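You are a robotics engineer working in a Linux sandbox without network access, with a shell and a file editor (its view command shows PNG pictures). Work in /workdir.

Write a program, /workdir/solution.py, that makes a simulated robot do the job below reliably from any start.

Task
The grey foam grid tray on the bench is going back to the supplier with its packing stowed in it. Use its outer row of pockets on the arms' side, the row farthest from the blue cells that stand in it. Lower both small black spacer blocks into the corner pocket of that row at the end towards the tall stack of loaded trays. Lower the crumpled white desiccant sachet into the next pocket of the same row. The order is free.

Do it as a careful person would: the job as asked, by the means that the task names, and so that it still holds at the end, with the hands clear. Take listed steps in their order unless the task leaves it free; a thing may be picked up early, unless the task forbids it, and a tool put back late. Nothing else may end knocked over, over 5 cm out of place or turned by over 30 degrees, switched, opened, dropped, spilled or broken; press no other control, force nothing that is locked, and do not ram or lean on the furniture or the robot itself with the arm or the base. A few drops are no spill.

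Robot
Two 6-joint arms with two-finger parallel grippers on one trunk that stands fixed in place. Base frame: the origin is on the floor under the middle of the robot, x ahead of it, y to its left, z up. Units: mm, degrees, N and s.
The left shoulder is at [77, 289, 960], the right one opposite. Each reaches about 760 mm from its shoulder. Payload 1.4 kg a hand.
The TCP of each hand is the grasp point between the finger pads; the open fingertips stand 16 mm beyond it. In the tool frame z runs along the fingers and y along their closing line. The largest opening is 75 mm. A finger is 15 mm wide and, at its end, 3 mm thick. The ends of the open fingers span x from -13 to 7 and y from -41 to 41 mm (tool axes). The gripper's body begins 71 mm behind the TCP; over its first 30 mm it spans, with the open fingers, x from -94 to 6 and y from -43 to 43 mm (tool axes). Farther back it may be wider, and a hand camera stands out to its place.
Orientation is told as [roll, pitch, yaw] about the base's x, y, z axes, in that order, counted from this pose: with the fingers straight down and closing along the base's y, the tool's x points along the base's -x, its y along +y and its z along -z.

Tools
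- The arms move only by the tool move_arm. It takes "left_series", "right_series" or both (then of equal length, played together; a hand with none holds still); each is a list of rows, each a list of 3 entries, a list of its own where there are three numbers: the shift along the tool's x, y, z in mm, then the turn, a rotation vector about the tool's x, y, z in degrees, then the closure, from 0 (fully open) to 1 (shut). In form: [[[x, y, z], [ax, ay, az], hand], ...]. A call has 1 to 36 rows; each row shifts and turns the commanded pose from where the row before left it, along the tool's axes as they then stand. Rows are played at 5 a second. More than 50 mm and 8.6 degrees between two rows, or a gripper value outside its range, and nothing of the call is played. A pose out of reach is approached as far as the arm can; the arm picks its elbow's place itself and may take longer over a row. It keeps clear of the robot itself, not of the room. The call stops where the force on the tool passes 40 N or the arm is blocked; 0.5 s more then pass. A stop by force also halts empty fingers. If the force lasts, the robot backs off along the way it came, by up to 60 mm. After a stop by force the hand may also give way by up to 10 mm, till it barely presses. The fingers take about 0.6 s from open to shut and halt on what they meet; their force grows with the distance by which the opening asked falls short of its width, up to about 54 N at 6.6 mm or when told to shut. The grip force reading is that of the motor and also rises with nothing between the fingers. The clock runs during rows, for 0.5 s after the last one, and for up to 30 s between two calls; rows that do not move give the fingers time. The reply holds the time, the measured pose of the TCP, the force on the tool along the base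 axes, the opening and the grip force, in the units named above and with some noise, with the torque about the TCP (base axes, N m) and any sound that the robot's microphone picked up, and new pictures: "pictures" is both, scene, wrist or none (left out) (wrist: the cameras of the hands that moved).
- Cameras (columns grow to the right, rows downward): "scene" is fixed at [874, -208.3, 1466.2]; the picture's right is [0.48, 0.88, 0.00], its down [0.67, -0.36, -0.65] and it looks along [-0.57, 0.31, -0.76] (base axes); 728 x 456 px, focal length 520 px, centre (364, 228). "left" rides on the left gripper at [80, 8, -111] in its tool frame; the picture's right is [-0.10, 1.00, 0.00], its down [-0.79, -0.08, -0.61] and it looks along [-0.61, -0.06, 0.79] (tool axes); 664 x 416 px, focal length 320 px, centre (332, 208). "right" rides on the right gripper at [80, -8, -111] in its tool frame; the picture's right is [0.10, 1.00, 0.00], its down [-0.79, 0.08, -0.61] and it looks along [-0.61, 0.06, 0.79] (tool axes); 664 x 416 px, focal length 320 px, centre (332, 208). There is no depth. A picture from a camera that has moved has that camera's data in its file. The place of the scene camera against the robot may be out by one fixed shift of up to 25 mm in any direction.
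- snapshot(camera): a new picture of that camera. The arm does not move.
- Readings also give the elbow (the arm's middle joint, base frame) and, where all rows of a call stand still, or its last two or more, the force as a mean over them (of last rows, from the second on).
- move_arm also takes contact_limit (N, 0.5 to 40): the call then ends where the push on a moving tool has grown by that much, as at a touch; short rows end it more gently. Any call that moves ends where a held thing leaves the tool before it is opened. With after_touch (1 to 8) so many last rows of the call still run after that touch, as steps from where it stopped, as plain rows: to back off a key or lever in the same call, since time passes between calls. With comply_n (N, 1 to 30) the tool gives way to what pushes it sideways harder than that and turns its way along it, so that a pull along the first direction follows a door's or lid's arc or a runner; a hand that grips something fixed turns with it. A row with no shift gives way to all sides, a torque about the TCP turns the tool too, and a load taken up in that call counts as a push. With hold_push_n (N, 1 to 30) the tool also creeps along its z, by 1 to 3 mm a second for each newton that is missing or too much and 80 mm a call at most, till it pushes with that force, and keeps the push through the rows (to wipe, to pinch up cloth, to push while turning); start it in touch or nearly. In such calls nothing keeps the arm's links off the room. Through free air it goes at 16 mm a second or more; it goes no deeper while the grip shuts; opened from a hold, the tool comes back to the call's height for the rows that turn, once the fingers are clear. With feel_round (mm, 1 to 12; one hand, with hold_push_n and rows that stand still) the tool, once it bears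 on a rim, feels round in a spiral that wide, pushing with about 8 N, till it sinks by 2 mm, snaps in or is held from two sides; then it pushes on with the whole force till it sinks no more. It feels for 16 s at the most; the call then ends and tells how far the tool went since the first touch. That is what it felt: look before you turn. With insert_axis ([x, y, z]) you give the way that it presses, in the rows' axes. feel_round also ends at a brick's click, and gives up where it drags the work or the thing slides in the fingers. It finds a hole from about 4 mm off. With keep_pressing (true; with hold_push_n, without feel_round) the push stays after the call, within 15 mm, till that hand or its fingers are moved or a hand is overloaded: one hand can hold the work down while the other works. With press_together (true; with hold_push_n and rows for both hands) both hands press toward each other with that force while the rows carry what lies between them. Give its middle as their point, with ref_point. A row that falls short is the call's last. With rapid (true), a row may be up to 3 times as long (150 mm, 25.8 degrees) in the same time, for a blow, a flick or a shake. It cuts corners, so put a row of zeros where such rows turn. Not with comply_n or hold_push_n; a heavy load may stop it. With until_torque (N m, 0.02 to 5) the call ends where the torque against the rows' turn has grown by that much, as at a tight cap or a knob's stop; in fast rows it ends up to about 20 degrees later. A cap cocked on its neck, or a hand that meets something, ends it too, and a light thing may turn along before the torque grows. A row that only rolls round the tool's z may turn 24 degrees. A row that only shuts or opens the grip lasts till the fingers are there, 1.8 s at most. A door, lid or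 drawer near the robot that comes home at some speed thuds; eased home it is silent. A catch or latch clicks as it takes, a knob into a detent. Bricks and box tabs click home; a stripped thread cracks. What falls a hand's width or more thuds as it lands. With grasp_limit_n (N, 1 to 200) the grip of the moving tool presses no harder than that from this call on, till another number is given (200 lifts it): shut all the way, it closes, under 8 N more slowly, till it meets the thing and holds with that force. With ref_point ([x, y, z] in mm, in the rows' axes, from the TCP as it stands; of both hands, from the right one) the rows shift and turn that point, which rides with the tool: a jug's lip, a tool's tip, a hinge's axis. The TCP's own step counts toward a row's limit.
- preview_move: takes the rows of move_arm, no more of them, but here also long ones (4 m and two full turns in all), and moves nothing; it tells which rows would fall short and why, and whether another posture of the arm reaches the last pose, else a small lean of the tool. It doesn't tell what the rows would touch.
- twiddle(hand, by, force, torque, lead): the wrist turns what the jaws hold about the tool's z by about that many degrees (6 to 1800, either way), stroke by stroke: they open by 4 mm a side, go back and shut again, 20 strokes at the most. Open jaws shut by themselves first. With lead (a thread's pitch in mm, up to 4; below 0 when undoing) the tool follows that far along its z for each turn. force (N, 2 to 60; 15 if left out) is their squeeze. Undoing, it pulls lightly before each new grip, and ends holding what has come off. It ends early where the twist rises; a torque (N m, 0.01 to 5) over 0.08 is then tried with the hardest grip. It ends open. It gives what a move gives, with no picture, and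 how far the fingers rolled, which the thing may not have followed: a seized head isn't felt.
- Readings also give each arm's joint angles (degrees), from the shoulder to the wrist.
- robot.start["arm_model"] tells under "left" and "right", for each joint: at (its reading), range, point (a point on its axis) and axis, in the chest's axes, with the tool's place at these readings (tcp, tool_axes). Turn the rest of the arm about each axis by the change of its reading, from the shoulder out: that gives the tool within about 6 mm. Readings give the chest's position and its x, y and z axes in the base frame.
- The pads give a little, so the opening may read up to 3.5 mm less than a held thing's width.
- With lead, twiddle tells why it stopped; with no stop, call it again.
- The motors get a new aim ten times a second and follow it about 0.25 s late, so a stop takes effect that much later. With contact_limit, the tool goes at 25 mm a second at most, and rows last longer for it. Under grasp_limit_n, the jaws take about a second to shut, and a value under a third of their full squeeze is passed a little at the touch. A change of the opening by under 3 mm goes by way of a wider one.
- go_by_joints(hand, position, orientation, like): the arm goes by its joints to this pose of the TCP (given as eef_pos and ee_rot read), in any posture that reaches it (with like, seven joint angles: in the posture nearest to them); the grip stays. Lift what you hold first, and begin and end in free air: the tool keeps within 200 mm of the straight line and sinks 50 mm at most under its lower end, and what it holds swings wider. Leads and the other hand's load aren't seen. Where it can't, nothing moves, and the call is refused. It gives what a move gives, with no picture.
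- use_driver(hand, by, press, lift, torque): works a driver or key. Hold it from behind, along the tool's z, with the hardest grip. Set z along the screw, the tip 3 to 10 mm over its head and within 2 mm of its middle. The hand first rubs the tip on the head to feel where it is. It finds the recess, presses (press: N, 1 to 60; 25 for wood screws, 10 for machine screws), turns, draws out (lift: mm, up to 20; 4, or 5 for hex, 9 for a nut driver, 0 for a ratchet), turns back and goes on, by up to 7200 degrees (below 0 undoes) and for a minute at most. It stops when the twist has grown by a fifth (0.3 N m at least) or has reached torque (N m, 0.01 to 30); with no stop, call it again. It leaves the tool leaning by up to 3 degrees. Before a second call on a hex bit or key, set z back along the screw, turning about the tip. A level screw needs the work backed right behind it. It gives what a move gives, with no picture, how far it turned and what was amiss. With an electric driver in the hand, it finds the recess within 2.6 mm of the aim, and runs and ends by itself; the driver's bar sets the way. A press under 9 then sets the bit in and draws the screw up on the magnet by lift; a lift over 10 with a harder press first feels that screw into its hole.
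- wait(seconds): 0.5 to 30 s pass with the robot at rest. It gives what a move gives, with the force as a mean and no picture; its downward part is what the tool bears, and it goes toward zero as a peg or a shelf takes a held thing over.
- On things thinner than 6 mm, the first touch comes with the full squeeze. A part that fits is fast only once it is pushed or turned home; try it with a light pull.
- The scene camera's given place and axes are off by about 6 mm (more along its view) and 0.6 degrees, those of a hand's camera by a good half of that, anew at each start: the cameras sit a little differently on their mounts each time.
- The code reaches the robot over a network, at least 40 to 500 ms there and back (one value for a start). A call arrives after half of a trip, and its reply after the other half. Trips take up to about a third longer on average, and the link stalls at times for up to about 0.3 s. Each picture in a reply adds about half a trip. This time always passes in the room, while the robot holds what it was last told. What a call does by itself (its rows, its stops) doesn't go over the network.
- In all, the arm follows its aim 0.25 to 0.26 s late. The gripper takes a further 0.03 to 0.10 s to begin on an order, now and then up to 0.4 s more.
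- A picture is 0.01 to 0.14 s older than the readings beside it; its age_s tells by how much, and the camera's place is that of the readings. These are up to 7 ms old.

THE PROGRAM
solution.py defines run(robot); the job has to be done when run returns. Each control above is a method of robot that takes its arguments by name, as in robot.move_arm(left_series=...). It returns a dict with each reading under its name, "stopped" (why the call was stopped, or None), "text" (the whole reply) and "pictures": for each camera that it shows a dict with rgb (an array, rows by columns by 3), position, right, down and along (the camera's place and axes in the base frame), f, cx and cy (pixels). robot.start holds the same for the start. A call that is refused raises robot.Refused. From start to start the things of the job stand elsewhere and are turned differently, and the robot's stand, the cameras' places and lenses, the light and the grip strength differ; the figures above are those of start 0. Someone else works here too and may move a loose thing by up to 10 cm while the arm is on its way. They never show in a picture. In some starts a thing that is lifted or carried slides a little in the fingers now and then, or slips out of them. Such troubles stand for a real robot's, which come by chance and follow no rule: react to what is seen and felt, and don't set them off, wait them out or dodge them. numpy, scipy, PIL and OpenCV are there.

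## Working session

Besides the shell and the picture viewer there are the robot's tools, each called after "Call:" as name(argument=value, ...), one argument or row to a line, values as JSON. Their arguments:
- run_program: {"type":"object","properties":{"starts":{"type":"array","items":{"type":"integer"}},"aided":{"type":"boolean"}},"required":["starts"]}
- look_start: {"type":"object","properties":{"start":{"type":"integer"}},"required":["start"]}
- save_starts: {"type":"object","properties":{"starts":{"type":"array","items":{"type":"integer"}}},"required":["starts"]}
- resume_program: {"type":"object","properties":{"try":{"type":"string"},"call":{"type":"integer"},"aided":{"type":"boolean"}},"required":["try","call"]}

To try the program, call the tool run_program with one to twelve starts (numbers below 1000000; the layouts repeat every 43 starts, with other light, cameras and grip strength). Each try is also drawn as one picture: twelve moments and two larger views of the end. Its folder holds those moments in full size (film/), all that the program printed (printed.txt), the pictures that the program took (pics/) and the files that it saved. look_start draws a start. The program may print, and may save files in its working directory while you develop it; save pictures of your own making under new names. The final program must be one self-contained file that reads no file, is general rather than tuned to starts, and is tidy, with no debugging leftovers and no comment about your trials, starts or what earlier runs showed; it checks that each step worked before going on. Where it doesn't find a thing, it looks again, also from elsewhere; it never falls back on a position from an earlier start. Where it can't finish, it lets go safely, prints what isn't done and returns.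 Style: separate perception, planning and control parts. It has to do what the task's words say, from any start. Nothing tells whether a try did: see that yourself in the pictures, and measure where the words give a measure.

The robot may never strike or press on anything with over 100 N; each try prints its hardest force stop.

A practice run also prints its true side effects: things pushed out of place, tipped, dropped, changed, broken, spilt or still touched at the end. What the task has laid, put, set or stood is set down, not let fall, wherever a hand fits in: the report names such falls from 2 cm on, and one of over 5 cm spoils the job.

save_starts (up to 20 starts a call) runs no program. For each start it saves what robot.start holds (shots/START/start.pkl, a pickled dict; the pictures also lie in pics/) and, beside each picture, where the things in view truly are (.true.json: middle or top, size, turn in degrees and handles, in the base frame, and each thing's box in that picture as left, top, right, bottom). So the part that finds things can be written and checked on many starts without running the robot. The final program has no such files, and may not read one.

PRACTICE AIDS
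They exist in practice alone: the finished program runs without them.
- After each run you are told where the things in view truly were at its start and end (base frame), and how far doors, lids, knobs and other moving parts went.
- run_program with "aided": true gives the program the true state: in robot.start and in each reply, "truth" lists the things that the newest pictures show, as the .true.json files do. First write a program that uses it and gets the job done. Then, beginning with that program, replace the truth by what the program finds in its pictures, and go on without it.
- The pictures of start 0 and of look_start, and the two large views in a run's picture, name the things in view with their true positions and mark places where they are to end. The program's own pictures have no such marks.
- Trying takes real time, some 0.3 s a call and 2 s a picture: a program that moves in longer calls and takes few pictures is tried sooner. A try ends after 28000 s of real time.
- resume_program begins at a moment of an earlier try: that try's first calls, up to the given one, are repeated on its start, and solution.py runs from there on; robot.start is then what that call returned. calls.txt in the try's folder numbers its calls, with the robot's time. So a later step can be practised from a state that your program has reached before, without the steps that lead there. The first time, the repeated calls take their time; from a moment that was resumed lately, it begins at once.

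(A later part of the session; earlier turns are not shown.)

```bash
cd /workdir; cat parts/a_geometry.py parts/b_vision.py
```

```text
"""Stow two spacer blocks and a desiccant sachet in the front row of a foam tray.

The tray is the measuring reference: every picture is registered against its
pocket grid, which gives the true place of the camera and so of the hand.  All
things and all plans are kept in the tray frame, whose origin is the middle of
the corner pocket at rim height, with x along the pockets (away from the arms),
y along the row (away from the stack) and z up.  Units: mm, degrees, N.

Parts: geometry, perception, planning, control, and the job itself.
"""
from dataclasses import dataclass

import cv2
import numpy as np
from scipy.spatial.transform import Rotation

# ======================================================================
# Geometry: dimensions of the parts, poses, arm kinematics
# ======================================================================

PITCH = np.array([209.3, 124.6])            # pocket spacing along x and y
GRID = (4, 8)                               # rows that matter, pockets a row
POCKET_HALF = np.array([89.0, 38.0])
POCKET_DEPTH = 54.0
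MOUTH_HALF = np.array([92.7, 41.4])         # upper edge of the bevel round a pocket
TRAY_CORNER = np.array([-133.7, -88.2])
TRAY_SIZE = np.array([1300.0, 1046.6])
TRAY_HEIGHT = 98.0
RIM_ABOVE_FLOOR = 798.0
SLOT_CENTRE = np.array([159.0, -66.5])      # hand slot in the tray's side rim
SLOT_HALF = np.array([55.0, 12.5])
SLOT_DEPTH = 19.0
BLOCK_HALF = np.array([35.0, 17.5, 13.5])
SACHET_HALF = np.array([57.0, 25.0, 47.5])

FULL_OPENING = 75.0
FINGER_FRONT = 6.0                          # tool x of the fingers' flat side
FINGER_PROFILE = np.array([                 # tool z, thickness, tool x of the back
    (15, 2.2, -4), (10, 3.7, -11), (0, 5.0, -17), (-12, 7.7, -27), (-25, 12.7, -33),
    (-36, 17.7, -44), (-46, 21.6, -75), (-56, 25.3, -88), (-70, 26.0, -88)])
BEAM = ((50.0, 0.0, 812.0), (122.0, 450.0, 48.0))           # carries the arms: middle and half size in the base frame
PARKED_ARM = ((145.0, 390.0, 1080.0), (155.0, 140.0, 220.0))    # the left one; the right one is its mirror image
PARKED_HAND = (233.0, 445.0, 1030.0)
FINGERS_DOWN = np.diag([-1.0, 1.0, -1.0])
UP = np.array([0.0, 0.0, 1.0])
SIDE_SIGN = {"right": -1.0, "left": 1.0}


def rotation(vector):
    """Matrix of a rotation vector in degrees."""
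    return Rotation.from_rotvec(np.array(vector, float), degrees=True).as_matrix()


def rotation_vector(matrix):
    return Rotation.from_matrix(matrix).as_rotvec(degrees=True)


def attitude(yaw, tilt=0.0, lean=0.0):
    """Turn about z, lean about the new x, then tilt the underside forwards."""
    angles = np.stack(np.broadcast_arrays(yaw, lean, -np.asarray(tilt, float)), -1)
    return Rotation.from_euler("ZXY", angles, degrees=True).as_matrix()


def unit(vectors):
    return vectors / np.maximum(np.linalg.norm(vectors, axis=-1, keepdims=True), 1e-9)


def turn(matrices, vectors):
    return np.einsum("...ij,...j->...i", matrices, vectors)


class Pose:
    """A position and a rotation matrix, or a whole batch of them."""

    def __init__(self, p=(0.0, 0.0, 0.0), R=None):
        self.p = np.array(p, float)
        self.R = np.eye(3) if R is None else np.array(R, float)

    def __matmul__(self, other):
        return Pose(self.p + turn(self.R, other.p), self.R @ other.R)

    def __getitem__(self, index):
        return Pose(self.p[index], self.R[index])

    def inverse(self):
        back = np.swapaxes(self.R, -1, -2)
        return Pose(-turn(back, self.p), back)

    def apply(self, points):
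        return np.asarray(points, float) @ np.swapaxes(self.R, -1, -2) + (
            self.p if self.p.ndim == 1 else self.p[:, None])

    def shifted(self, offset):
        return Pose(self.p + offset, self.R)

    def nudged(self, change):
        """Shift by change[:3] and turn in place by the rotation vector change[3:]."""
        return Pose(self.p + change[..., :3], rotation(change[..., 3:]) @ self.R)

    def change_to(self, other):
        """The nudge that leads from this pose to the other."""
        spin = rotation_vector(other.R @ np.swapaxes(self.R, -1, -2))
        return np.concatenate([other.p - self.p, spin], -1)


def stack_poses(poses):
    return Pose([pose.p for pose in poses], [pose.R for pose in poses])


def tool_reading(reply, side):
    """The tool's pose in the base frame as the motors tell it."""
    angles = Rotation.from_euler("xyz", reply[side + "_ee_rot"], degrees=True)
    return Pose(reply[side + "_eef_pos"], angles.as_matrix() @ FINGERS_DOWN)


def box_corners(half):
    return np.array([(x, y, z) for x in (-1, 1) for y in (-1, 1) for z in (-1, 1)]) * half


@dataclass(eq=False)
class Kind:
    """One kind of thing to stow, and how it is held."""

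    name: str
    count: int
    pocket: np.ndarray          # middle of the pocket that it belongs in
    taper: np.ndarray           # its corners, as parts of those of its box
    force: float
    widths: tuple               # openings of a sound grip, as parts of its width
    grip_low: tuple             # bounds of a grip: along it, over its middle, tilt
    grip_high: tuple
    play: float                 # room wanted round it where it is set down


BLOCK = Kind("spacer block", 2, np.zeros(2), np.ones(3), 20.0, (0.84, 1.12), (-34, -2, -20), (25, 20, 65), 6.0)
SACHET = Kind("desiccant sachet", 1, PITCH * (0, 1), np.array([0.92, 0.3, 1.0]), 18.0, (0.3, 1.1),
              (-40, 0, 0), (25, 28, 88), 12.0)
KINDS = (SACHET, BLOCK)


@dataclass(eq=False)
class Thing:
    """A box-like thing; its x is the axis that will lie along a pocket, its z is up."""

    kind: Kind
    pose: Pose
    half: np.ndarray
    quality: float = 0.0        # how well a picture bore it out

    def at(self, pose, quality=0.0):
        return Thing(self.kind, pose, self.half, quality)

    def half_turns(self):
        """The two ways of describing it, with its x pointing either way."""
        return [self.at(self.pose @ Pose(R=attitude(angle)), self.quality) for angle in (0.0, 180.0)]

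    def corners(self):
        return self.pose.apply(box_corners(self.half))

    def near(self, other, distance):
        """Whether the two lie on the same face, and within this distance of each other all over."""
        gaps = np.linalg.norm(self.corners() - other.corners(), axis=1)
        return np.array_equal(self.half, other.half) and gaps.max() < distance

    def stowed(self):
        return bool((np.abs(self.pose.p[:2] - self.kind.pocket) < POCKET_HALF).all() and self.pose.p[2] < 10)


def pocket_offset(points):
    """The middle of the pocket nearest to each point, and the point's offset from it."""
    middle = np.maximum(np.round(points[..., :2] / PITCH), 0) * PITCH
    return middle, points[..., :2] - middle


def over_tray(points):
    return (points[..., :2] > TRAY_CORNER).all(-1)


def ground_level(points):
    """The height of the bench, rim or pocket floor under each point."""
    over_pocket = (np.abs(pocket_offset(points)[1]) < POCKET_HALF).all(-1)
    return np.where(over_tray(points), -POCKET_DEPTH * over_pocket, -TRAY_HEIGHT)


class Kinematics:
    """Closed-form model of one arm, in the base frame.

    Joints: waist, shoulder, elbow, wrist pitch, wrist swing, roll (degrees, with
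    the elbow at zero when straight).
    """

    UPPER, FORE, WRIST = 264.0, 252.2, 74.0
    SHOULDER_OFFSET = 20.0
    WRIST_CENTRE = np.array([-43.4, 0.0, -166.5])       # in the tool frame
    LOW = np.array([-100.0, -80.0, 0.0, -70.0, -84.0, -114.0])
    HIGH = np.array([100.0, 114.0, 155.0, 97.5, 84.0, 114.0])

    def __init__(self, side):
        self.base = np.array([60.0, 300.0 * SIDE_SIGN[side], 960.0])

    def joints(self, tool):
        """Joint angles, and how far (about mm) the pose lies inside the arm's range."""
        centre = tool.p + turn(tool.R, self.WRIST_CENTRE) - self.base
        waist = np.arctan2(centre[..., 1], centre[..., 0])
        outward = np.stack([np.cos(waist), np.sin(waist), 0 * waist], -1)
        normal = np.cross(UP, outward)
        along, across = tool.R[..., 2], tool.R[..., 0]
        swing = np.clip((along * normal).sum(-1), -1, 1)
        link = unit(along - swing[..., None] * normal)
        wrist = centre - self.WRIST * link
        radius, height = (wrist * outward).sum(-1) - self.SHOULDER_OFFSET, wrist[..., 2]
        span = np.hypot(radius, height)
        cosine = (span ** 2 - self.UPPER ** 2 - self.FORE ** 2) / (2 * self.UPPER * self.FORE)
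        elbow = np.arccos(np.clip(cosine, -1, 1))
        shoulder = np.arctan2(radius, height) - np.arctan2(
            self.FORE * np.sin(elbow), self.UPPER + self.FORE * cosine.clip(-1, 1))
        pitch = np.arctan2((link * outward).sum(-1), link[..., 2]) % (2 * np.pi) - shoulder - elbow
        under = np.cross(normal, link)
        roll = np.arctan2((np.cross(under, across) * along).sum(-1), (under * across).sum(-1))
        angles = np.degrees(np.stack([waist, shoulder, elbow, pitch, np.arcsin(swing), roll], -1))
        slack = np.minimum(self.HIGH - angles, angles - self.LOW + [0, 0, 90, 0, 0, 0]).min(-1)
        return angles, np.minimum(self.UPPER + self.FORE - 3.0 - span, 2.0 * slack)

    def chain(self, angles):
        """Tool pose, with a point on each joint's axis and the axes themselves."""
        waist, shoulder, elbow, pitch, swing, roll = np.moveaxis(np.radians(angles), -1, 0)[..., None]
        outward = np.concatenate([np.cos(waist), np.sin(waist), 0 * waist], -1)
        normal = np.cross(UP, outward)

        def direction(angle):
            return outward * np.sin(angle) + UP * np.cos(angle)

        at_shoulder = self.base + self.SHOULDER_OFFSET * outward
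        at_elbow = at_shoulder + self.UPPER * direction(shoulder)
        at_wrist = at_elbow + self.FORE * direction(shoulder + elbow)
        link = direction(shoulder + elbow + pitch)
        centre = at_wrist + self.WRIST * link
        along = link * np.cos(swing) + normal * np.sin(swing)
        under = np.cross(normal, link)
        across = under * np.cos(roll) + np.cross(along, under) * np.sin(roll)
        axes = np.stack([across, np.cross(along, across), along], -1)
        points = np.stack([self.base + 0 * centre, at_shoulder, at_elbow, at_wrist, centre, centre], -2)
        pivots = np.stack([UP + 0 * centre, normal, normal, normal, -under, along], -2)
        return Pose(centre - turn(axes, self.WRIST_CENTRE), axes), points, pivots

    def jacobian(self, angles):
        """The nudge of the tool for each degree of each joint (columns)."""
        tool, points, axes = self.chain(angles)
        return np.hstack([np.radians(np.cross(axes, tool.p - points)), axes]).T


# ======================================================================
# Perception
# ======================================================================

class View:
    """A picture with its camera; `pose` has the columns right, down and along."""

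    def __init__(self, picture, pose=None):
        self.rgb = np.asarray(picture["rgb"], np.float32)
        self.shade = cv2.GaussianBlur(np.log(self.rgb.mean(2) + 8.0), (0, 0), 0.6)
        self.white = float(np.percentile(self.shade[::4, ::4], 90))
        tint = cv2.GaussianBlur(np.log((self.rgb[..., 2] + 8.0) / (self.rgb[..., 0] + 8.0)), (0, 0), 1.0)
        self.tint = tint - np.median(tint[self.shade > self.white - 0.2])       # above zero: bluish
        self.cells = cv2.dilate(cv2.erode(np.float32(self.tint > 0.35), np.ones((9, 9))), np.ones((15, 15)))
        self.focal = float(picture["f"])
        self.centre = np.array([picture["cx"], picture["cy"]], float)
        axes = np.stack([picture["right"], picture["down"], picture["along"]], 1)
        self.stated = Pose(picture["position"], Rotation.from_matrix(axes).as_matrix())
        self.pose = pose or self.stated
        self.blind = np.zeros(self.shade.shape, np.float32)     # 1 where the hand is in the way

    def project(self, points, pose=None):
        """Pixels of points; those behind the lens land far outside the picture."""
        pose = pose or self.pose
        local = (np.asarray(points, float) - pose.p) @ pose.R
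        pixels = self.centre + self.focal * local[..., :2] / np.maximum(local[..., 2:], 5.0)
        return np.where(local[..., 2:] > 5.0, pixels, -1e4)

    def rays(self, pixels):
        plane = (np.asarray(pixels, float) - self.centre) / self.focal
        return unit(np.concatenate([plane, np.ones_like(plane[..., :1])], -1)) @ self.pose.R.T

    def sample(self, image, pixels, outside=0.0):
        """Bilinear values of an image at an array of pixels of any shape."""
        flat = (np.asarray(pixels).reshape(-1, 2) - 0.5).astype(np.float32)
        count = len(flat)
        padded = np.zeros((count // 1024 + 1, 1024, 2), np.float32)
        padded.reshape(-1, 2)[:count] = flat
        values = cv2.remap(image, padded, None, cv2.INTER_LINEAR,
                           borderMode=cv2.BORDER_CONSTANT, borderValue=outside)
        return values.reshape((-1,) + image.shape[2:])[:count].reshape(pixels.shape[:-1] + image.shape[2:])

    def sees(self, pixels):
        return self.sample(self.blind, pixels, outside=1.0) < 0.01

    def paint(self, image, points, value=1.0, pose=None, grow=0):
        """Fill the outline of a convex solid."""
        pixels = self.project(points, pose)
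        pixels = pixels[pixels[:, 0] > -9e3]
        if len(pixels) >= 3:
            hull = cv2.convexHull(np.round(pixels - 0.5).astype(np.int32))
            cv2.fillConvexPoly(image, hull, value)
            if grow:
                cv2.polylines(image, [hull], True, value, 2 * grow + 1)


@dataclass
class Edges:
    """Short straight pieces of a model's outline."""

    middle: np.ndarray
    half: np.ndarray
    bright: np.ndarray      # direction towards the brighter side
    either: np.ndarray      # true where either side may be the brighter one

    @classmethod
    def along(cls, lines, length):
        """Cut lines (start, end, bright side, either) into pieces of about this length."""
        pieces = []
        for start, end, bright, either in lines:
            start, run = np.array(start, float), np.subtract(end, start)
            count = max(1, round(np.linalg.norm(run) / length))
            pieces += [(start + run * (k + 0.5) / count, run * 0.42 / count, bright, either)
                       for k in range(count)]
        return cls(*(np.array(column) for column in zip(*pieces)))

    def moved(self, pose):
        return Edges(pose.apply(self.middle), self.half @ pose.R.T, self.bright @ pose.R.T, self.either)

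    def __getitem__(self, index):
        return Edges(self.middle[index], self.half[index], self.bright[index], self.either[index])


def mouth_lines(row, column):
    (x, y), (length, width), (mx, my) = MOUTH_HALF, POCKET_HALF, PITCH * (row, column)
    sides = [((mx - length, my + s * y, 0), (mx + length, my + s * y, 0), (0, s, 0), False) for s in (-1, 1)]
    ends = [((mx + s * x, my - width, 0), (mx + s * x, my + width, 0), (s, 0, 0), False) for s in (-1, 1)]
    return sides + ends


def tray_edges():
    """The mouths of the pockets and the two near outer edges of the tray's top."""
    lines = [line for cell in np.ndindex(*GRID) for line in mouth_lines(*cell)]
    cx, cy = TRAY_CORNER
    lines.append(((cx, cy + 18, -2), (cx, cy + 1000, -2), (1, 0, 0), True))
    lines.append(((cx + 18, cy, -2), (cx + 900, cy, -2), (0, 1, 0), True))
    return Edges.along(lines, 26.0)


def finger_edges():
    """The outline of the open fingers as the hand's own camera sees it."""
    lines = []
    for s in (-1, 1):
        outer = [(FINGER_FRONT, s * (FULL_OPENING / 2 + thick), z) for z, thick, _ in FINGER_PROFILE[:8]]
        inner = [(back, s * FULL_OPENING / 2, z) for z, _, back in FINGER_PROFILE[:6]]
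        lines += [(a, b, (0, s, 0), False) for a, b in zip(outer, outer[1:])]
        lines += [(a, b, (0, -s, 0), False) for a, b in zip(inner, inner[1:])]
        lines.append((outer[0], (FINGER_FRONT,) + inner[0][1:], (0, 0, 1), False))
    return Edges.along(lines, 100.0)


TRAY_EDGES = tray_edges()
FINGER_EDGES = finger_edges()


@dataclass
class Match:
    """Result of aligning a model: the nudge found, its covariance and its support."""

    change: np.ndarray
    covariance: np.ndarray
    support: float          # weighted count of pieces that lie on an edge of the picture
    share: float            # their part of all pieces in view


def trace_edges(view, edges, reach, softness):
    """For each piece in view, the strongest step across it within `reach` pixels."""
    ends = view.project(np.stack([edges.middle - edges.half, edges.middle + edges.half], 1))
    middle = view.project(edges.middle)
    run = ends[:, 1] - ends[:, 0]
    usable = view.sees(ends).all(1) & view.sees(middle) & (np.linalg.norm(run, axis=1) > 2.5)
    index = np.flatnonzero(usable)
    ends, middle, run = ends[index], middle[index], run[index]
    normal = unit(run[:, ::-1] * [-1, 1])
    scale = ((view.project(edges.middle[index] + edges.bright[index]) - middle) * normal).sum(1)
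    normal *= np.where(scale < 0, -1.0, 1.0)[:, None]
    grain = np.clip(np.abs(scale) * softness, 1.0, 4.0)
    span = np.maximum(reach * np.clip(np.abs(scale) * softness, 1.0, 3.0), 2.0 * grain)
    steps = np.linspace(-1, 1, int(np.clip(3 * reach, 8, 32)) | 1)
    line = ends[:, :1] + run[:, None] * np.linspace(0, 1, 10)[:, None]

    def profile(shift):
        offsets = (span[:, None] * steps + shift[:, None])[..., None] * normal[:, None]
        return view.sample(view.shade, line[:, None] + offsets[:, :, None], np.nan).mean(2)

    contrast = np.nan_to_num(profile(grain) - profile(-grain))
    contrast = np.where(edges.either[index, None], np.abs(contrast), contrast)
    peak = np.argmax((contrast * np.exp(-0.5 * steps ** 2))[:, 1:-1], 1) + 1
    before, at, after = (contrast[np.arange(len(peak)), peak + k] for k in (-1, 0, 1))
    fraction = np.clip(0.5 * (before - after) / np.minimum(before - 2 * at + after, -1e-6), -1, 1)
    offset = span * (steps[peak] + fraction * (steps[1] - steps[0]))
    weight = np.clip((at - 0.03) / 0.1, 0, 1)
    return index, middle + offset[:, None] * normal, normal, weight, grain


def align(view, edges, pivot, covariance, reaches, start=None, softness=0.6):
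    """Nudge a model about a pivot, within a prior covariance, onto the picture's edges."""
    change = np.zeros(6) if start is None else np.array(start, float)
    prior = information = np.linalg.inv(covariance)
    centred = edges.moved(Pose(-pivot))
    support = share = 0.0
    for reach in reaches:
        placed = centred.moved(Pose(pivot).nudged(change))
        index, found, normal, weight, grain = trace_edges(view, placed, reach, softness)
        if len(index) < 4:
            return Match(np.zeros(6), covariance, 0.0, 0.0)
        tolerance = grain * max(0.6, reach / 5)
        for _ in range(4):
            arm = centred.middle[index] @ rotation(change[3:]).T
            points = pivot + change[:3] + arm
            local = (points - view.pose.p) @ view.pose.R
            slope = np.column_stack([normal, -(normal * local[:, :2]).sum(1) / local[:, 2]])
            slope = (view.focal * slope / local[:, 2:]) @ view.pose.R.T
            jacobian = np.hstack([slope, np.radians(np.cross(arm, slope))])
            miss = ((found - view.project(points)) * normal).sum(1)
            trust = weight / (tolerance ** 2 + miss ** 2) / 4
            information = prior + jacobian.T @ (jacobian * trust[:, None])
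            change = change + np.linalg.solve(information, jacobian.T @ (trust * miss) - prior @ change)
        support = float((weight * np.exp(-0.5 * (miss / (0.8 * grain)) ** 2)).sum())
        share = support / len(index)
    return Match(change, np.linalg.inv(information), support, share)


def register(view, anchor, covariance, seeds):
    """Place a camera against the tray.

    `anchor` is a pose fixed to the camera, uncertain by `covariance`; `seeds` are
    nudges of it to start from.  Returns the best match as a nudge of the anchor.
    """
    def opposite(change):
        """Moving the anchor one way looks like moving the tray the other way."""
        return np.concatenate([-rotation(-change[3:]) @ change[:3], -change[3:]])

    spread = np.sqrt(np.diag(covariance))
    widest = view.focal * np.radians(spread[3:].max()) + 2.0 * spread[:3].max()
    reaches = [r for r in (11, 7) if r < 1.3 * widest] + [5, 3, 2]
    prior = np.linalg.inv(covariance)
    edges = TRAY_EDGES[unit(view.pose.p - TRAY_EDGES.middle)[:, 2] > 0.2]      # grazing views mislead
    matches = []
    for seed in seeds:
        matches.append(align(view, edges, anchor.p, covariance, reaches, opposite(seed)))
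        best = max(matches, key=lambda m: m.support - 0.25 * m.change @ prior @ m.change)
        if len(matches) >= 5 and best.share > 0.65:
            break
    best.change = opposite(best.change)
    return best


def search_tray(view, turns):
    """Likely tray poses in the base frame, best first, by correlating plan views.

    `turns` are trial rotations of the camera.  Each result is the tray pose as it
    would be with the camera as stated.
    """
    cell = 5.0
    xs, ys = np.arange(0.0, 1500.0, cell), np.arange(-550.0, 1100.0, cell)
    plane = np.stack(np.broadcast_arrays(xs[:, None], ys, RIM_ABOVE_FLOOR), -1)
    corner = TRAY_CORNER - 10
    templates = np.zeros((4, 140, 150), np.float32)
    for along in np.linspace(-1, 1, 5):
        cells = np.round(((TRAY_EDGES.middle + along * TRAY_EDGES.half)[:, :2] - corner) / cell).astype(int)
        for (i, j), bright, either in zip(cells, TRAY_EDGES.bright, TRAY_EDGES.either):
            if i < templates.shape[1] and j < templates.shape[2]:
                axis = int(bright[1] != 0)
                templates[axis + 2 * either, i, j] = bright[axis]
    found = []
    for spin in turns:
        pose = Pose(view.stated.p, rotation(spin) @ view.stated.R)
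        pixels = view.project(plane, pose)
        seen = cv2.erode(view.sees(pixels).astype(np.float32), np.ones((5, 5)))
        plan = cv2.GaussianBlur(view.sample(view.shade, pixels), (0, 0), 0.8)
        slopes = [np.tanh(np.gradient(plan, axis=axis) / 0.05) * seen for axis in (0, 1)]
        slopes = [a * np.clip(1.2 - np.abs(b), 0, 1) for a, b in (slopes, slopes[::-1])]
        layers = slopes + [np.abs(slope) for slope in slopes] + [seen]
        kernels = list(templates) + [-0.15 * np.abs(templates).sum(0)]
        score = sum(cv2.matchTemplate(cv2.GaussianBlur(layer.astype(np.float32), (0, 0), 0.8), kernel, cv2.TM_CCORR)
                    for layer, kernel in zip(layers, kernels))
        for _ in range(2):
            i, j = np.unravel_index(np.argmax(score), score.shape)
            tray = Pose([xs[i] - corner[0], ys[j] - corner[1], RIM_ABOVE_FLOOR])
            found.append((score[i, j], view.stated @ pose.inverse() @ tray))
            score[max(i - 8, 0):i + 9, max(j - 8, 0):j + 9] = -np.inf
    return [tray for _, tray in sorted(found, key=lambda item: -item[0])]


def lock_on_grid(view, turns):
    """Set a camera's pose against the pocket grid, up to whole pockets; true if that worked."""
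    covariance = np.diag(np.array([8.0, 8.0, 15.0, 2.0, 2.0, 2.0]) ** 2)
    results = []
    for tray in search_tray(view, turns)[:5]:
        view.pose = tray.inverse() @ view.stated
        along = view.pose.R[:, 2]
        focus = Pose(view.pose.p - along * view.pose.p[2] / min(along[2], -0.3))
        match = register(view, focus, covariance, [np.zeros(6)])
        results.append((match, focus.nudged(match.change) @ focus.inverse() @ view.pose))
    match, view.pose = max(results, key=lambda result: result[0].support * result[0].share)
    return match.support > 30 and match.share > 0.4


def corner_evidence(view):
    """For a camera locked on the grid: how well each pocket passes as the corner one."""
    rows, columns = range(-2, 4), range(-4, 8)
    seen = np.zeros((len(rows), len(columns)))
    for i, j in np.ndindex(*seen.shape):
        edges = Edges.along(mouth_lines(rows[i], columns[j]), 26.0)
        index, found, normal, weight, grain = trace_edges(view, edges, 3, 0.6)
        miss = ((found - view.project(edges.middle[index])) * normal).sum(1)
        seen[i, j] = (weight * np.exp(-0.5 * (miss / grain) ** 2) - 0.35).sum()
    beyond = seen[::-1, ::-1].cumsum(0).cumsum(1)[::-1, ::-1]
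    offsets = [(*(PITCH * (row, column)), 0.0) for row in rows for column in columns]
    return np.array(offsets), beyond.ravel() - beyond.max()


def find_tray(views, anchors):
    """The tray's pose in the base frame by a vote of cameras, or None if it stays in doubt.

    Each view is locked on the grid and its anchor is the point near which its stated
    pose is best.  The views' poses end up in the tray frame.
    """
    ballots = []
    for view, anchor in zip(views, anchors):
        offsets, evidence = corner_evidence(view)
        placed = (view.pose @ view.stated.inverse()).apply(anchor)
        ballots.append((anchor - placed + offsets, offsets, evidence))
    if not ballots:
        return None
    origins = np.vstack([origin for origin, _, _ in ballots])
    votes = np.zeros(len(origins))
    for origin, _, evidence in ballots:
        gaps = np.linalg.norm(origins[:, None, :2] - origin[:, :2], axis=-1)
        votes += np.where(gaps.min(1) < 50, np.maximum(evidence[gaps.argmin(1)], -25), -25)
    best = origins[votes.argmax()]
    rivals = np.linalg.norm(origins[:, :2] - best[:2], axis=1) > 70
    if votes.max() - votes[rivals].max() < 4:
        return None
    agreed = []
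    for view, (origin, offsets, _) in zip(views, ballots):
        nearest = np.linalg.norm(origin - best, axis=1).argmin()
        view.pose = view.pose.shifted(-offsets[nearest])
        if np.linalg.norm((origin[nearest] - best)[:2]) < 50:
            agreed.append(origin[nearest, :2])
    return Pose([*np.mean(agreed, 0), RIM_ABOVE_FLOOR])


def blind_to_hand(view, mount, opening):
    """Mark the pixels that the fingers and their carriage cover."""
    for s in (-1, 1):
        sections = [[(x, s * (opening / 2 + y), z) for x in (FINGER_FRONT, back) for y in (0, thick)]
                    for z, thick, back in FINGER_PROFILE]
        for upper, lower in zip(sections, sections[1:]):
            view.paint(view.blind, upper + lower, pose=mount, grow=4)
    carriage = [(x, y, z) for x in (FINGER_FRONT + 2, -60) for y in (-62, 62) for z in (-61, -100)]
    view.paint(view.blind, carriage, pose=mount, grow=4)


def blind_to_arms(view, tools, frame):
    """Mark the pixels that the arms cover in a fixed camera; `frame` is the base's pose."""
    for side, tool in tools.items():
        kinematics = Kinematics(side)
        joints = kinematics.chain(kinematics.joints(tool)[0])[1]
        for start, end in zip(joints, joints[1:]):
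            view.paint(view.blind, frame.apply(np.vstack([box_corners(48.0) + start, box_corners(48.0) + end])))
        view.paint(view.blind, (frame @ tool).apply(box_corners([70, 80, 100]) + [-40, 0, -70]))
        view.paint(view.blind, (frame @ tool).apply(box_corners([60, 30, 30]) + [50, 0, -111]))


def calibrate_mount(view, mount):
    """The camera's true pose in the tool frame, from the open fingers in its picture."""
    view.pose = mount
    spread = np.array([3.0, 3.0, 3.0, 0.35, 0.35, 0.35])
    match = align(view, FINGER_EDGES, mount.p, np.diag(spread ** 2), (11, 7, 5, 3, 2), softness=0.3)
    fingers = Pose(mount.p).nudged(match.change) @ Pose(-mount.p)
    return fingers.inverse() @ mount
```

```bash
cd /workdir; cat lv.py dev.py build.sh; cat t_sa.py; python3 lv.py 021_start47 4 10 11 22 021_start60 3 20; ls runs
```

```text
from lib import *
import pickle,sys
def getview(l):
    v=View(l['pic'],Pose(*l['pose']))
    if l['side']=='scene': v.blind=l['blind'].astype(np.float32)
    else: blind_to_hand(v,Pose(*l['mount']),l['opening'])
    return v
def draw(l,n):
    v=getview(l); im=np.clip(255*(v.rgb[...,::-1]/255)**0.75,0,255).astype(np.uint8).copy()
    for e,h in zip(TRAY_EDGES.middle,TRAY_EDGES.half):
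        p=v.project(e)
        if v.sees(p[None])[0] and e[0]<330 and e[1]<300: cv2.circle(im,tuple(np.round(p-.5).astype(int)),1,(0,255,0),-1)
    for k,(tag,name,p,R,half,q) in enumerate(l['fits']):
        c=v.project(Pose(p,R).apply(box_corners(half)))
        if (c>-9e3).all():
            for a in range(8):
                for b in (1,2,4):
                    if a&b==0: cv2.line(im,tuple(np.round((c[a]-.5)*8).astype(int)),tuple(np.round((c[a|b]-.5)*8).astype(int)),(0,0,255) if q<.6 else (0,255,255),1,cv2.LINE_AA,3)
        cv2.putText(im,'%s %.2f'%(tag,q),(500,395-18*k),0,.55,(0,255,255),1)
    cv2.putText(im,'%s %s'%(n,l['side']),(5,405),0,.7,(0,255,255),2)
    return im if im.shape[1]==664 else cv2.resize(im,(664,416),interpolation=cv2.INTER_AREA)
if __name__=='__main__':
    ims=[]
    for a in sys.argv[1:]:
        if not a.isdigit(): L=pickle.load(open(f'runs/{a}/log.pkl','rb'))['looks']; name=a; continue
        ims.append(draw(L[int(a)],name[-7:]+':'+a))
    while len(ims)%3: ims.append(ims[0]*0)
    cv2.imwrite('v/a.png',np.vstack([np.hstack(ims[i:i+3]) for i in range(0,len(ims),3)]))


# ---------------- development hooks ----------------
import pickle as _pickle, time as _time, traceback as _tb, builtins as _b
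np.set_printoptions(suppress=True, linewidth=200, precision=1)
LOG = dict(moves=[], looks=[], fits=[])
_lines = []
def note(*a): _lines.append(' '.join(str(x) for x in a))
def print(*a): note(*a); _b.print(*[str(x)[:110] for x in a])
def _wrap(cls, name, after):
    old = getattr(cls, name) if isinstance(cls, type) else globals()[name]
    def new(*a, **k):
        t = _time.process_time(); r = old(*a, **k); after(r, a, k, _time.process_time() - t); return r
    setattr(cls, name, new) if isinstance(cls, type) else globals().__setitem__(name, new)
def _yaw(p): return np.degrees(np.arctan2(p.R[1, 0], p.R[0, 0]))
def _th(t): return t and '%s %s yaw %.0f up %.1f half %s q %.2f' % (t.kind.name[:6], t.pose.p, _yaw(t.pose), t.pose.R[2, 2], t.half[1:], t.quality)
_play = Arm.play
def play(s, poses, **o):
    before = (s.angles(s.command), s.angles(s.reading))
    try: _play(s, poses, **o)
    except Setback as e:
        note('      STOP', e, 'F', s.reply[s.side + '_ft_force'], 'op', s.opening, 'at', s.pose.p if s.locator else ''); raise
    finally:
        LOG['moves'].append(dict(side=s.side, before=before, path=[s.angles(p) for p in poses], read=s.angles(s.reading), F=s.reply[s.side + '_ft_force'], op=s.opening, t=s.reply['time'], o=o))
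        snd = [(k, v) for k, v in s.reply.items() if 'sound' in k or 'heard' in k]
        if snd: note('      SOUND', snd)
Arm.play = play
_wrap(Arm, 'slide', lambda r, a, k, t: note('   slide', a[0].side[0], '' if r else 'MET', 'to', a[1].p, 'miss', a[1].change_to(a[0].pose), 'lag', a[0].reading.p - a[0].command.p, 'F', np.array(a[0].reply[a[0].side + '_ft_force']), 'op', a[0].opening, 't', a[0].reply['time']))
_wrap(Arm, 'travel', lambda r, a, k, t: note('   travel', a[0].side[0], 'to', a[0].pose.p if a[0].locator else '', 'arch', a[2:3], 'miss', a[1].change_to(a[0].reading)[:3], 'op', a[0].opening, 't', a[0].reply['time']))
_wrap(Arm, 'step', lambda r, a, k, t: LOG['moves'][-1].update(miss=a[1].change_to(a[0].pose), goal=a[1].p))
_wrap(Arm, 'take_stock', lambda r, a, k, t: note('   STOCK', a[0].side))
_wrap(Arm, 'shut', lambda r, a, k, t: note('   shut', a[0].opening, a[0].reply[a[0].side + '_gripper_force']))
_wrap(Arm, 'open_to', lambda r, a, k, t: note('   open', a[1], a[0].opening))
_fix = Locator.fix
def fix(s, side, read, view, mount, guess=None):
    b = s.locate(side, read); ok = _fix(s, side, read, view, mount, guess)
    note('   fix', side[0], ok, b.change_to(s.locate(side, read))); return ok
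Locator.fix = fix
_view = View.__init__
def vinit(s, picture, pose=None):
    _view(s, picture, pose); s.picture = picture
View.__init__ = vinit
def _keep(v, **d):
    v.index = len(LOG['looks'])
    LOG['looks'].append(dict(pic=v.picture, pose=(v.pose.p, v.pose.R), fits=[], **d))
    note('   look', v.index, d['side'])
_wrap(Arm, 'look', lambda v, a, k, t: _keep(v, side=a[0].side, mount=(a[0].mount.p, a[0].mount.R), opening=a[0].opening, t=a[0].reply['time']))
_wrap(Job, 'overview', lambda v, a, k, t: _keep(v, side='scene', blind=v.blind > 0))
def _fit(v, ts, tag):
    if hasattr(v, 'index'): LOG['looks'][v.index]['fits'] += [(tag, t.kind.name, t.pose.p, t.pose.R, t.half, t.quality) for t in ts]
def _refound(tag):
    def after(r, a, k, t):
        note('  ', tag, _th(r) if r else 'NONE ' + _th(a[1]), 'moved', r and r.pose.p - a[1].pose.p); _fit(a[0], [r or a[1].at(a[1].pose)], tag)
        LOG['fits'].append((tag, getattr(a[0], 'index', None), bool(r), [(t.kind.name, t.pose.p, t.pose.R, t.half) for t in [a[1], *a[2]]]))
    return after
_wrap(None, 'refind', _refound('refind'))
_wrap(None, 'refind_ahead', _refound('close'))
def _inhand(r, a, k, t):
    note('   in hand', a[1].pose.change_to(r.pose), 'q %.2f' % r.quality); _fit(a[0], [r.at(a[0].pose @ a[2].inverse() @ r.pose, r.quality)], 'hand')
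_wrap(None, 'refind_in_hand', _inhand)
def _found(r, a, k, t):
    if a[3][0] - a[2][0] > 100: note('   found', [_th(x) for x in r], '%.1fs' % t); _fit(a[0], r, 'found')
_wrap(None, 'find_things', _found)
_wrap(None, 'next_transfer', lambda r, a, k, t: note('PLAN', r and (r.side, _th(r.thing), round(r.cost, 1), r.target.floor), r.variables.round() if r else '', '%.1fs' % t))
_wrap(None, 'find_tray', lambda r, a, k, t: note('TRAY', len(a[0]), r and r.p))
_wrap(Planner, 'setting_down', lambda r, a, k, t: note('   place', r.rest.p, rotation_vector(r.rest.R)))
_run = run
def run(robot):
    try: _run(robot)
    except Exception: _b.print(_tb.format_exc())
    print('cpu %.0f' % _time.process_time(), 'looks', len(LOG['looks']))
    _pickle.dump(LOG, open('log.pkl', 'wb')); open('log.txt', 'w').write('\n'.join(_lines) + '\n')
#!/bin/sh
cd /workdir; cat parts/[a-z]_*.py > lib.py
if [ "$1" = dev ]; then cat lib.py dev.py > solution.py; fi
if [ "$1" = final ]; then cp lib.py solution.py; fi
from lib import *
from common import load
import json
tiles=[]
for i in range(0,46):
    s=load(i)
    for c in ('scene','right'):
        T=[t for t in json.load(open(f'shots/{i}/pics/000_{c}.true.json'))['things'] if 'sachet' in t['name'] and t.get('box')]
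        if not T: continue
        v=View(s['pictures'][c]); b=[x for k,x in T[0].items() if isinstance(x,list) and len(x)==4][0]
        cx,cy=(b[0]+b[2])/2,(b[1]+b[3])/2
        M=np.array([[1.,0,80-cx],[0,1.,70-cy]])
        a=cv2.warpAffine(v.rgb[...,::-1].astype(np.uint8),M,(160,140))
        t=cv2.warpAffine(np.clip(128+v.tint*600,0,255).astype(np.uint8),M,(160,140))
        t=cv2.cvtColor(t,cv2.COLOR_GRAY2BGR); cv2.putText(a,f'{i}{c[0]}',(2,14),0,.5,(0,255,255),1)
        tiles.append(np.hstack([a,t]))
tiles=tiles[:54]
print(len(tiles))
while len(tiles)%6: tiles.append(tiles[0]*0)
cv2.imwrite('v/a.png',np.vstack([np.hstack(tiles[k:k+6]) for k in range(0,len(tiles),6)]))
002_start1
005_start0
006_start0
006_start2
006_start20
006_start6
007_start18
008_start18
009_start0
009_start6
010_start0
010_start1
010_start13
010_start6
011_start13
011_start2
011_start3
011_start4
011_start5
011_start7
012_start0
013_start7
014_start1
014_start11
014_start13
014_start16
014_start20
014_start3
014_start5
014_start7
015_start0
016_start10
016_start11
016_start12
016_start14
016_start15
016_start17
016_start18
016_start19
016_start20
016_start21
016_start8
016_start9
017_start0
017_start2
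017_start22
017_start23
017_start24
017_start25
017_start26
017_start27
017_start28
017_start29
017_start4
017_start6
018_start30
018_start31
018_start32
018_start33
018_start34
018_start35
018_start36
018_start37
018_start38
018_start39
018_start40
018_start41
019_start0
019_start10
019_start22
019_start23
019_start24
019_start25
019_start26
019_start4
019_start6
019_start8
020_start42
020_start44
020_start45
020_start46
020_start48
020_start50
020_start52
020_start54
020_start56
020_start59
020_start63
020_start70
021_start43
021_start47
021_start49
021_start51
021_start53
021_start55
021_start57
021_start58
021_start59
021_start60
021_start61
021_start62
```

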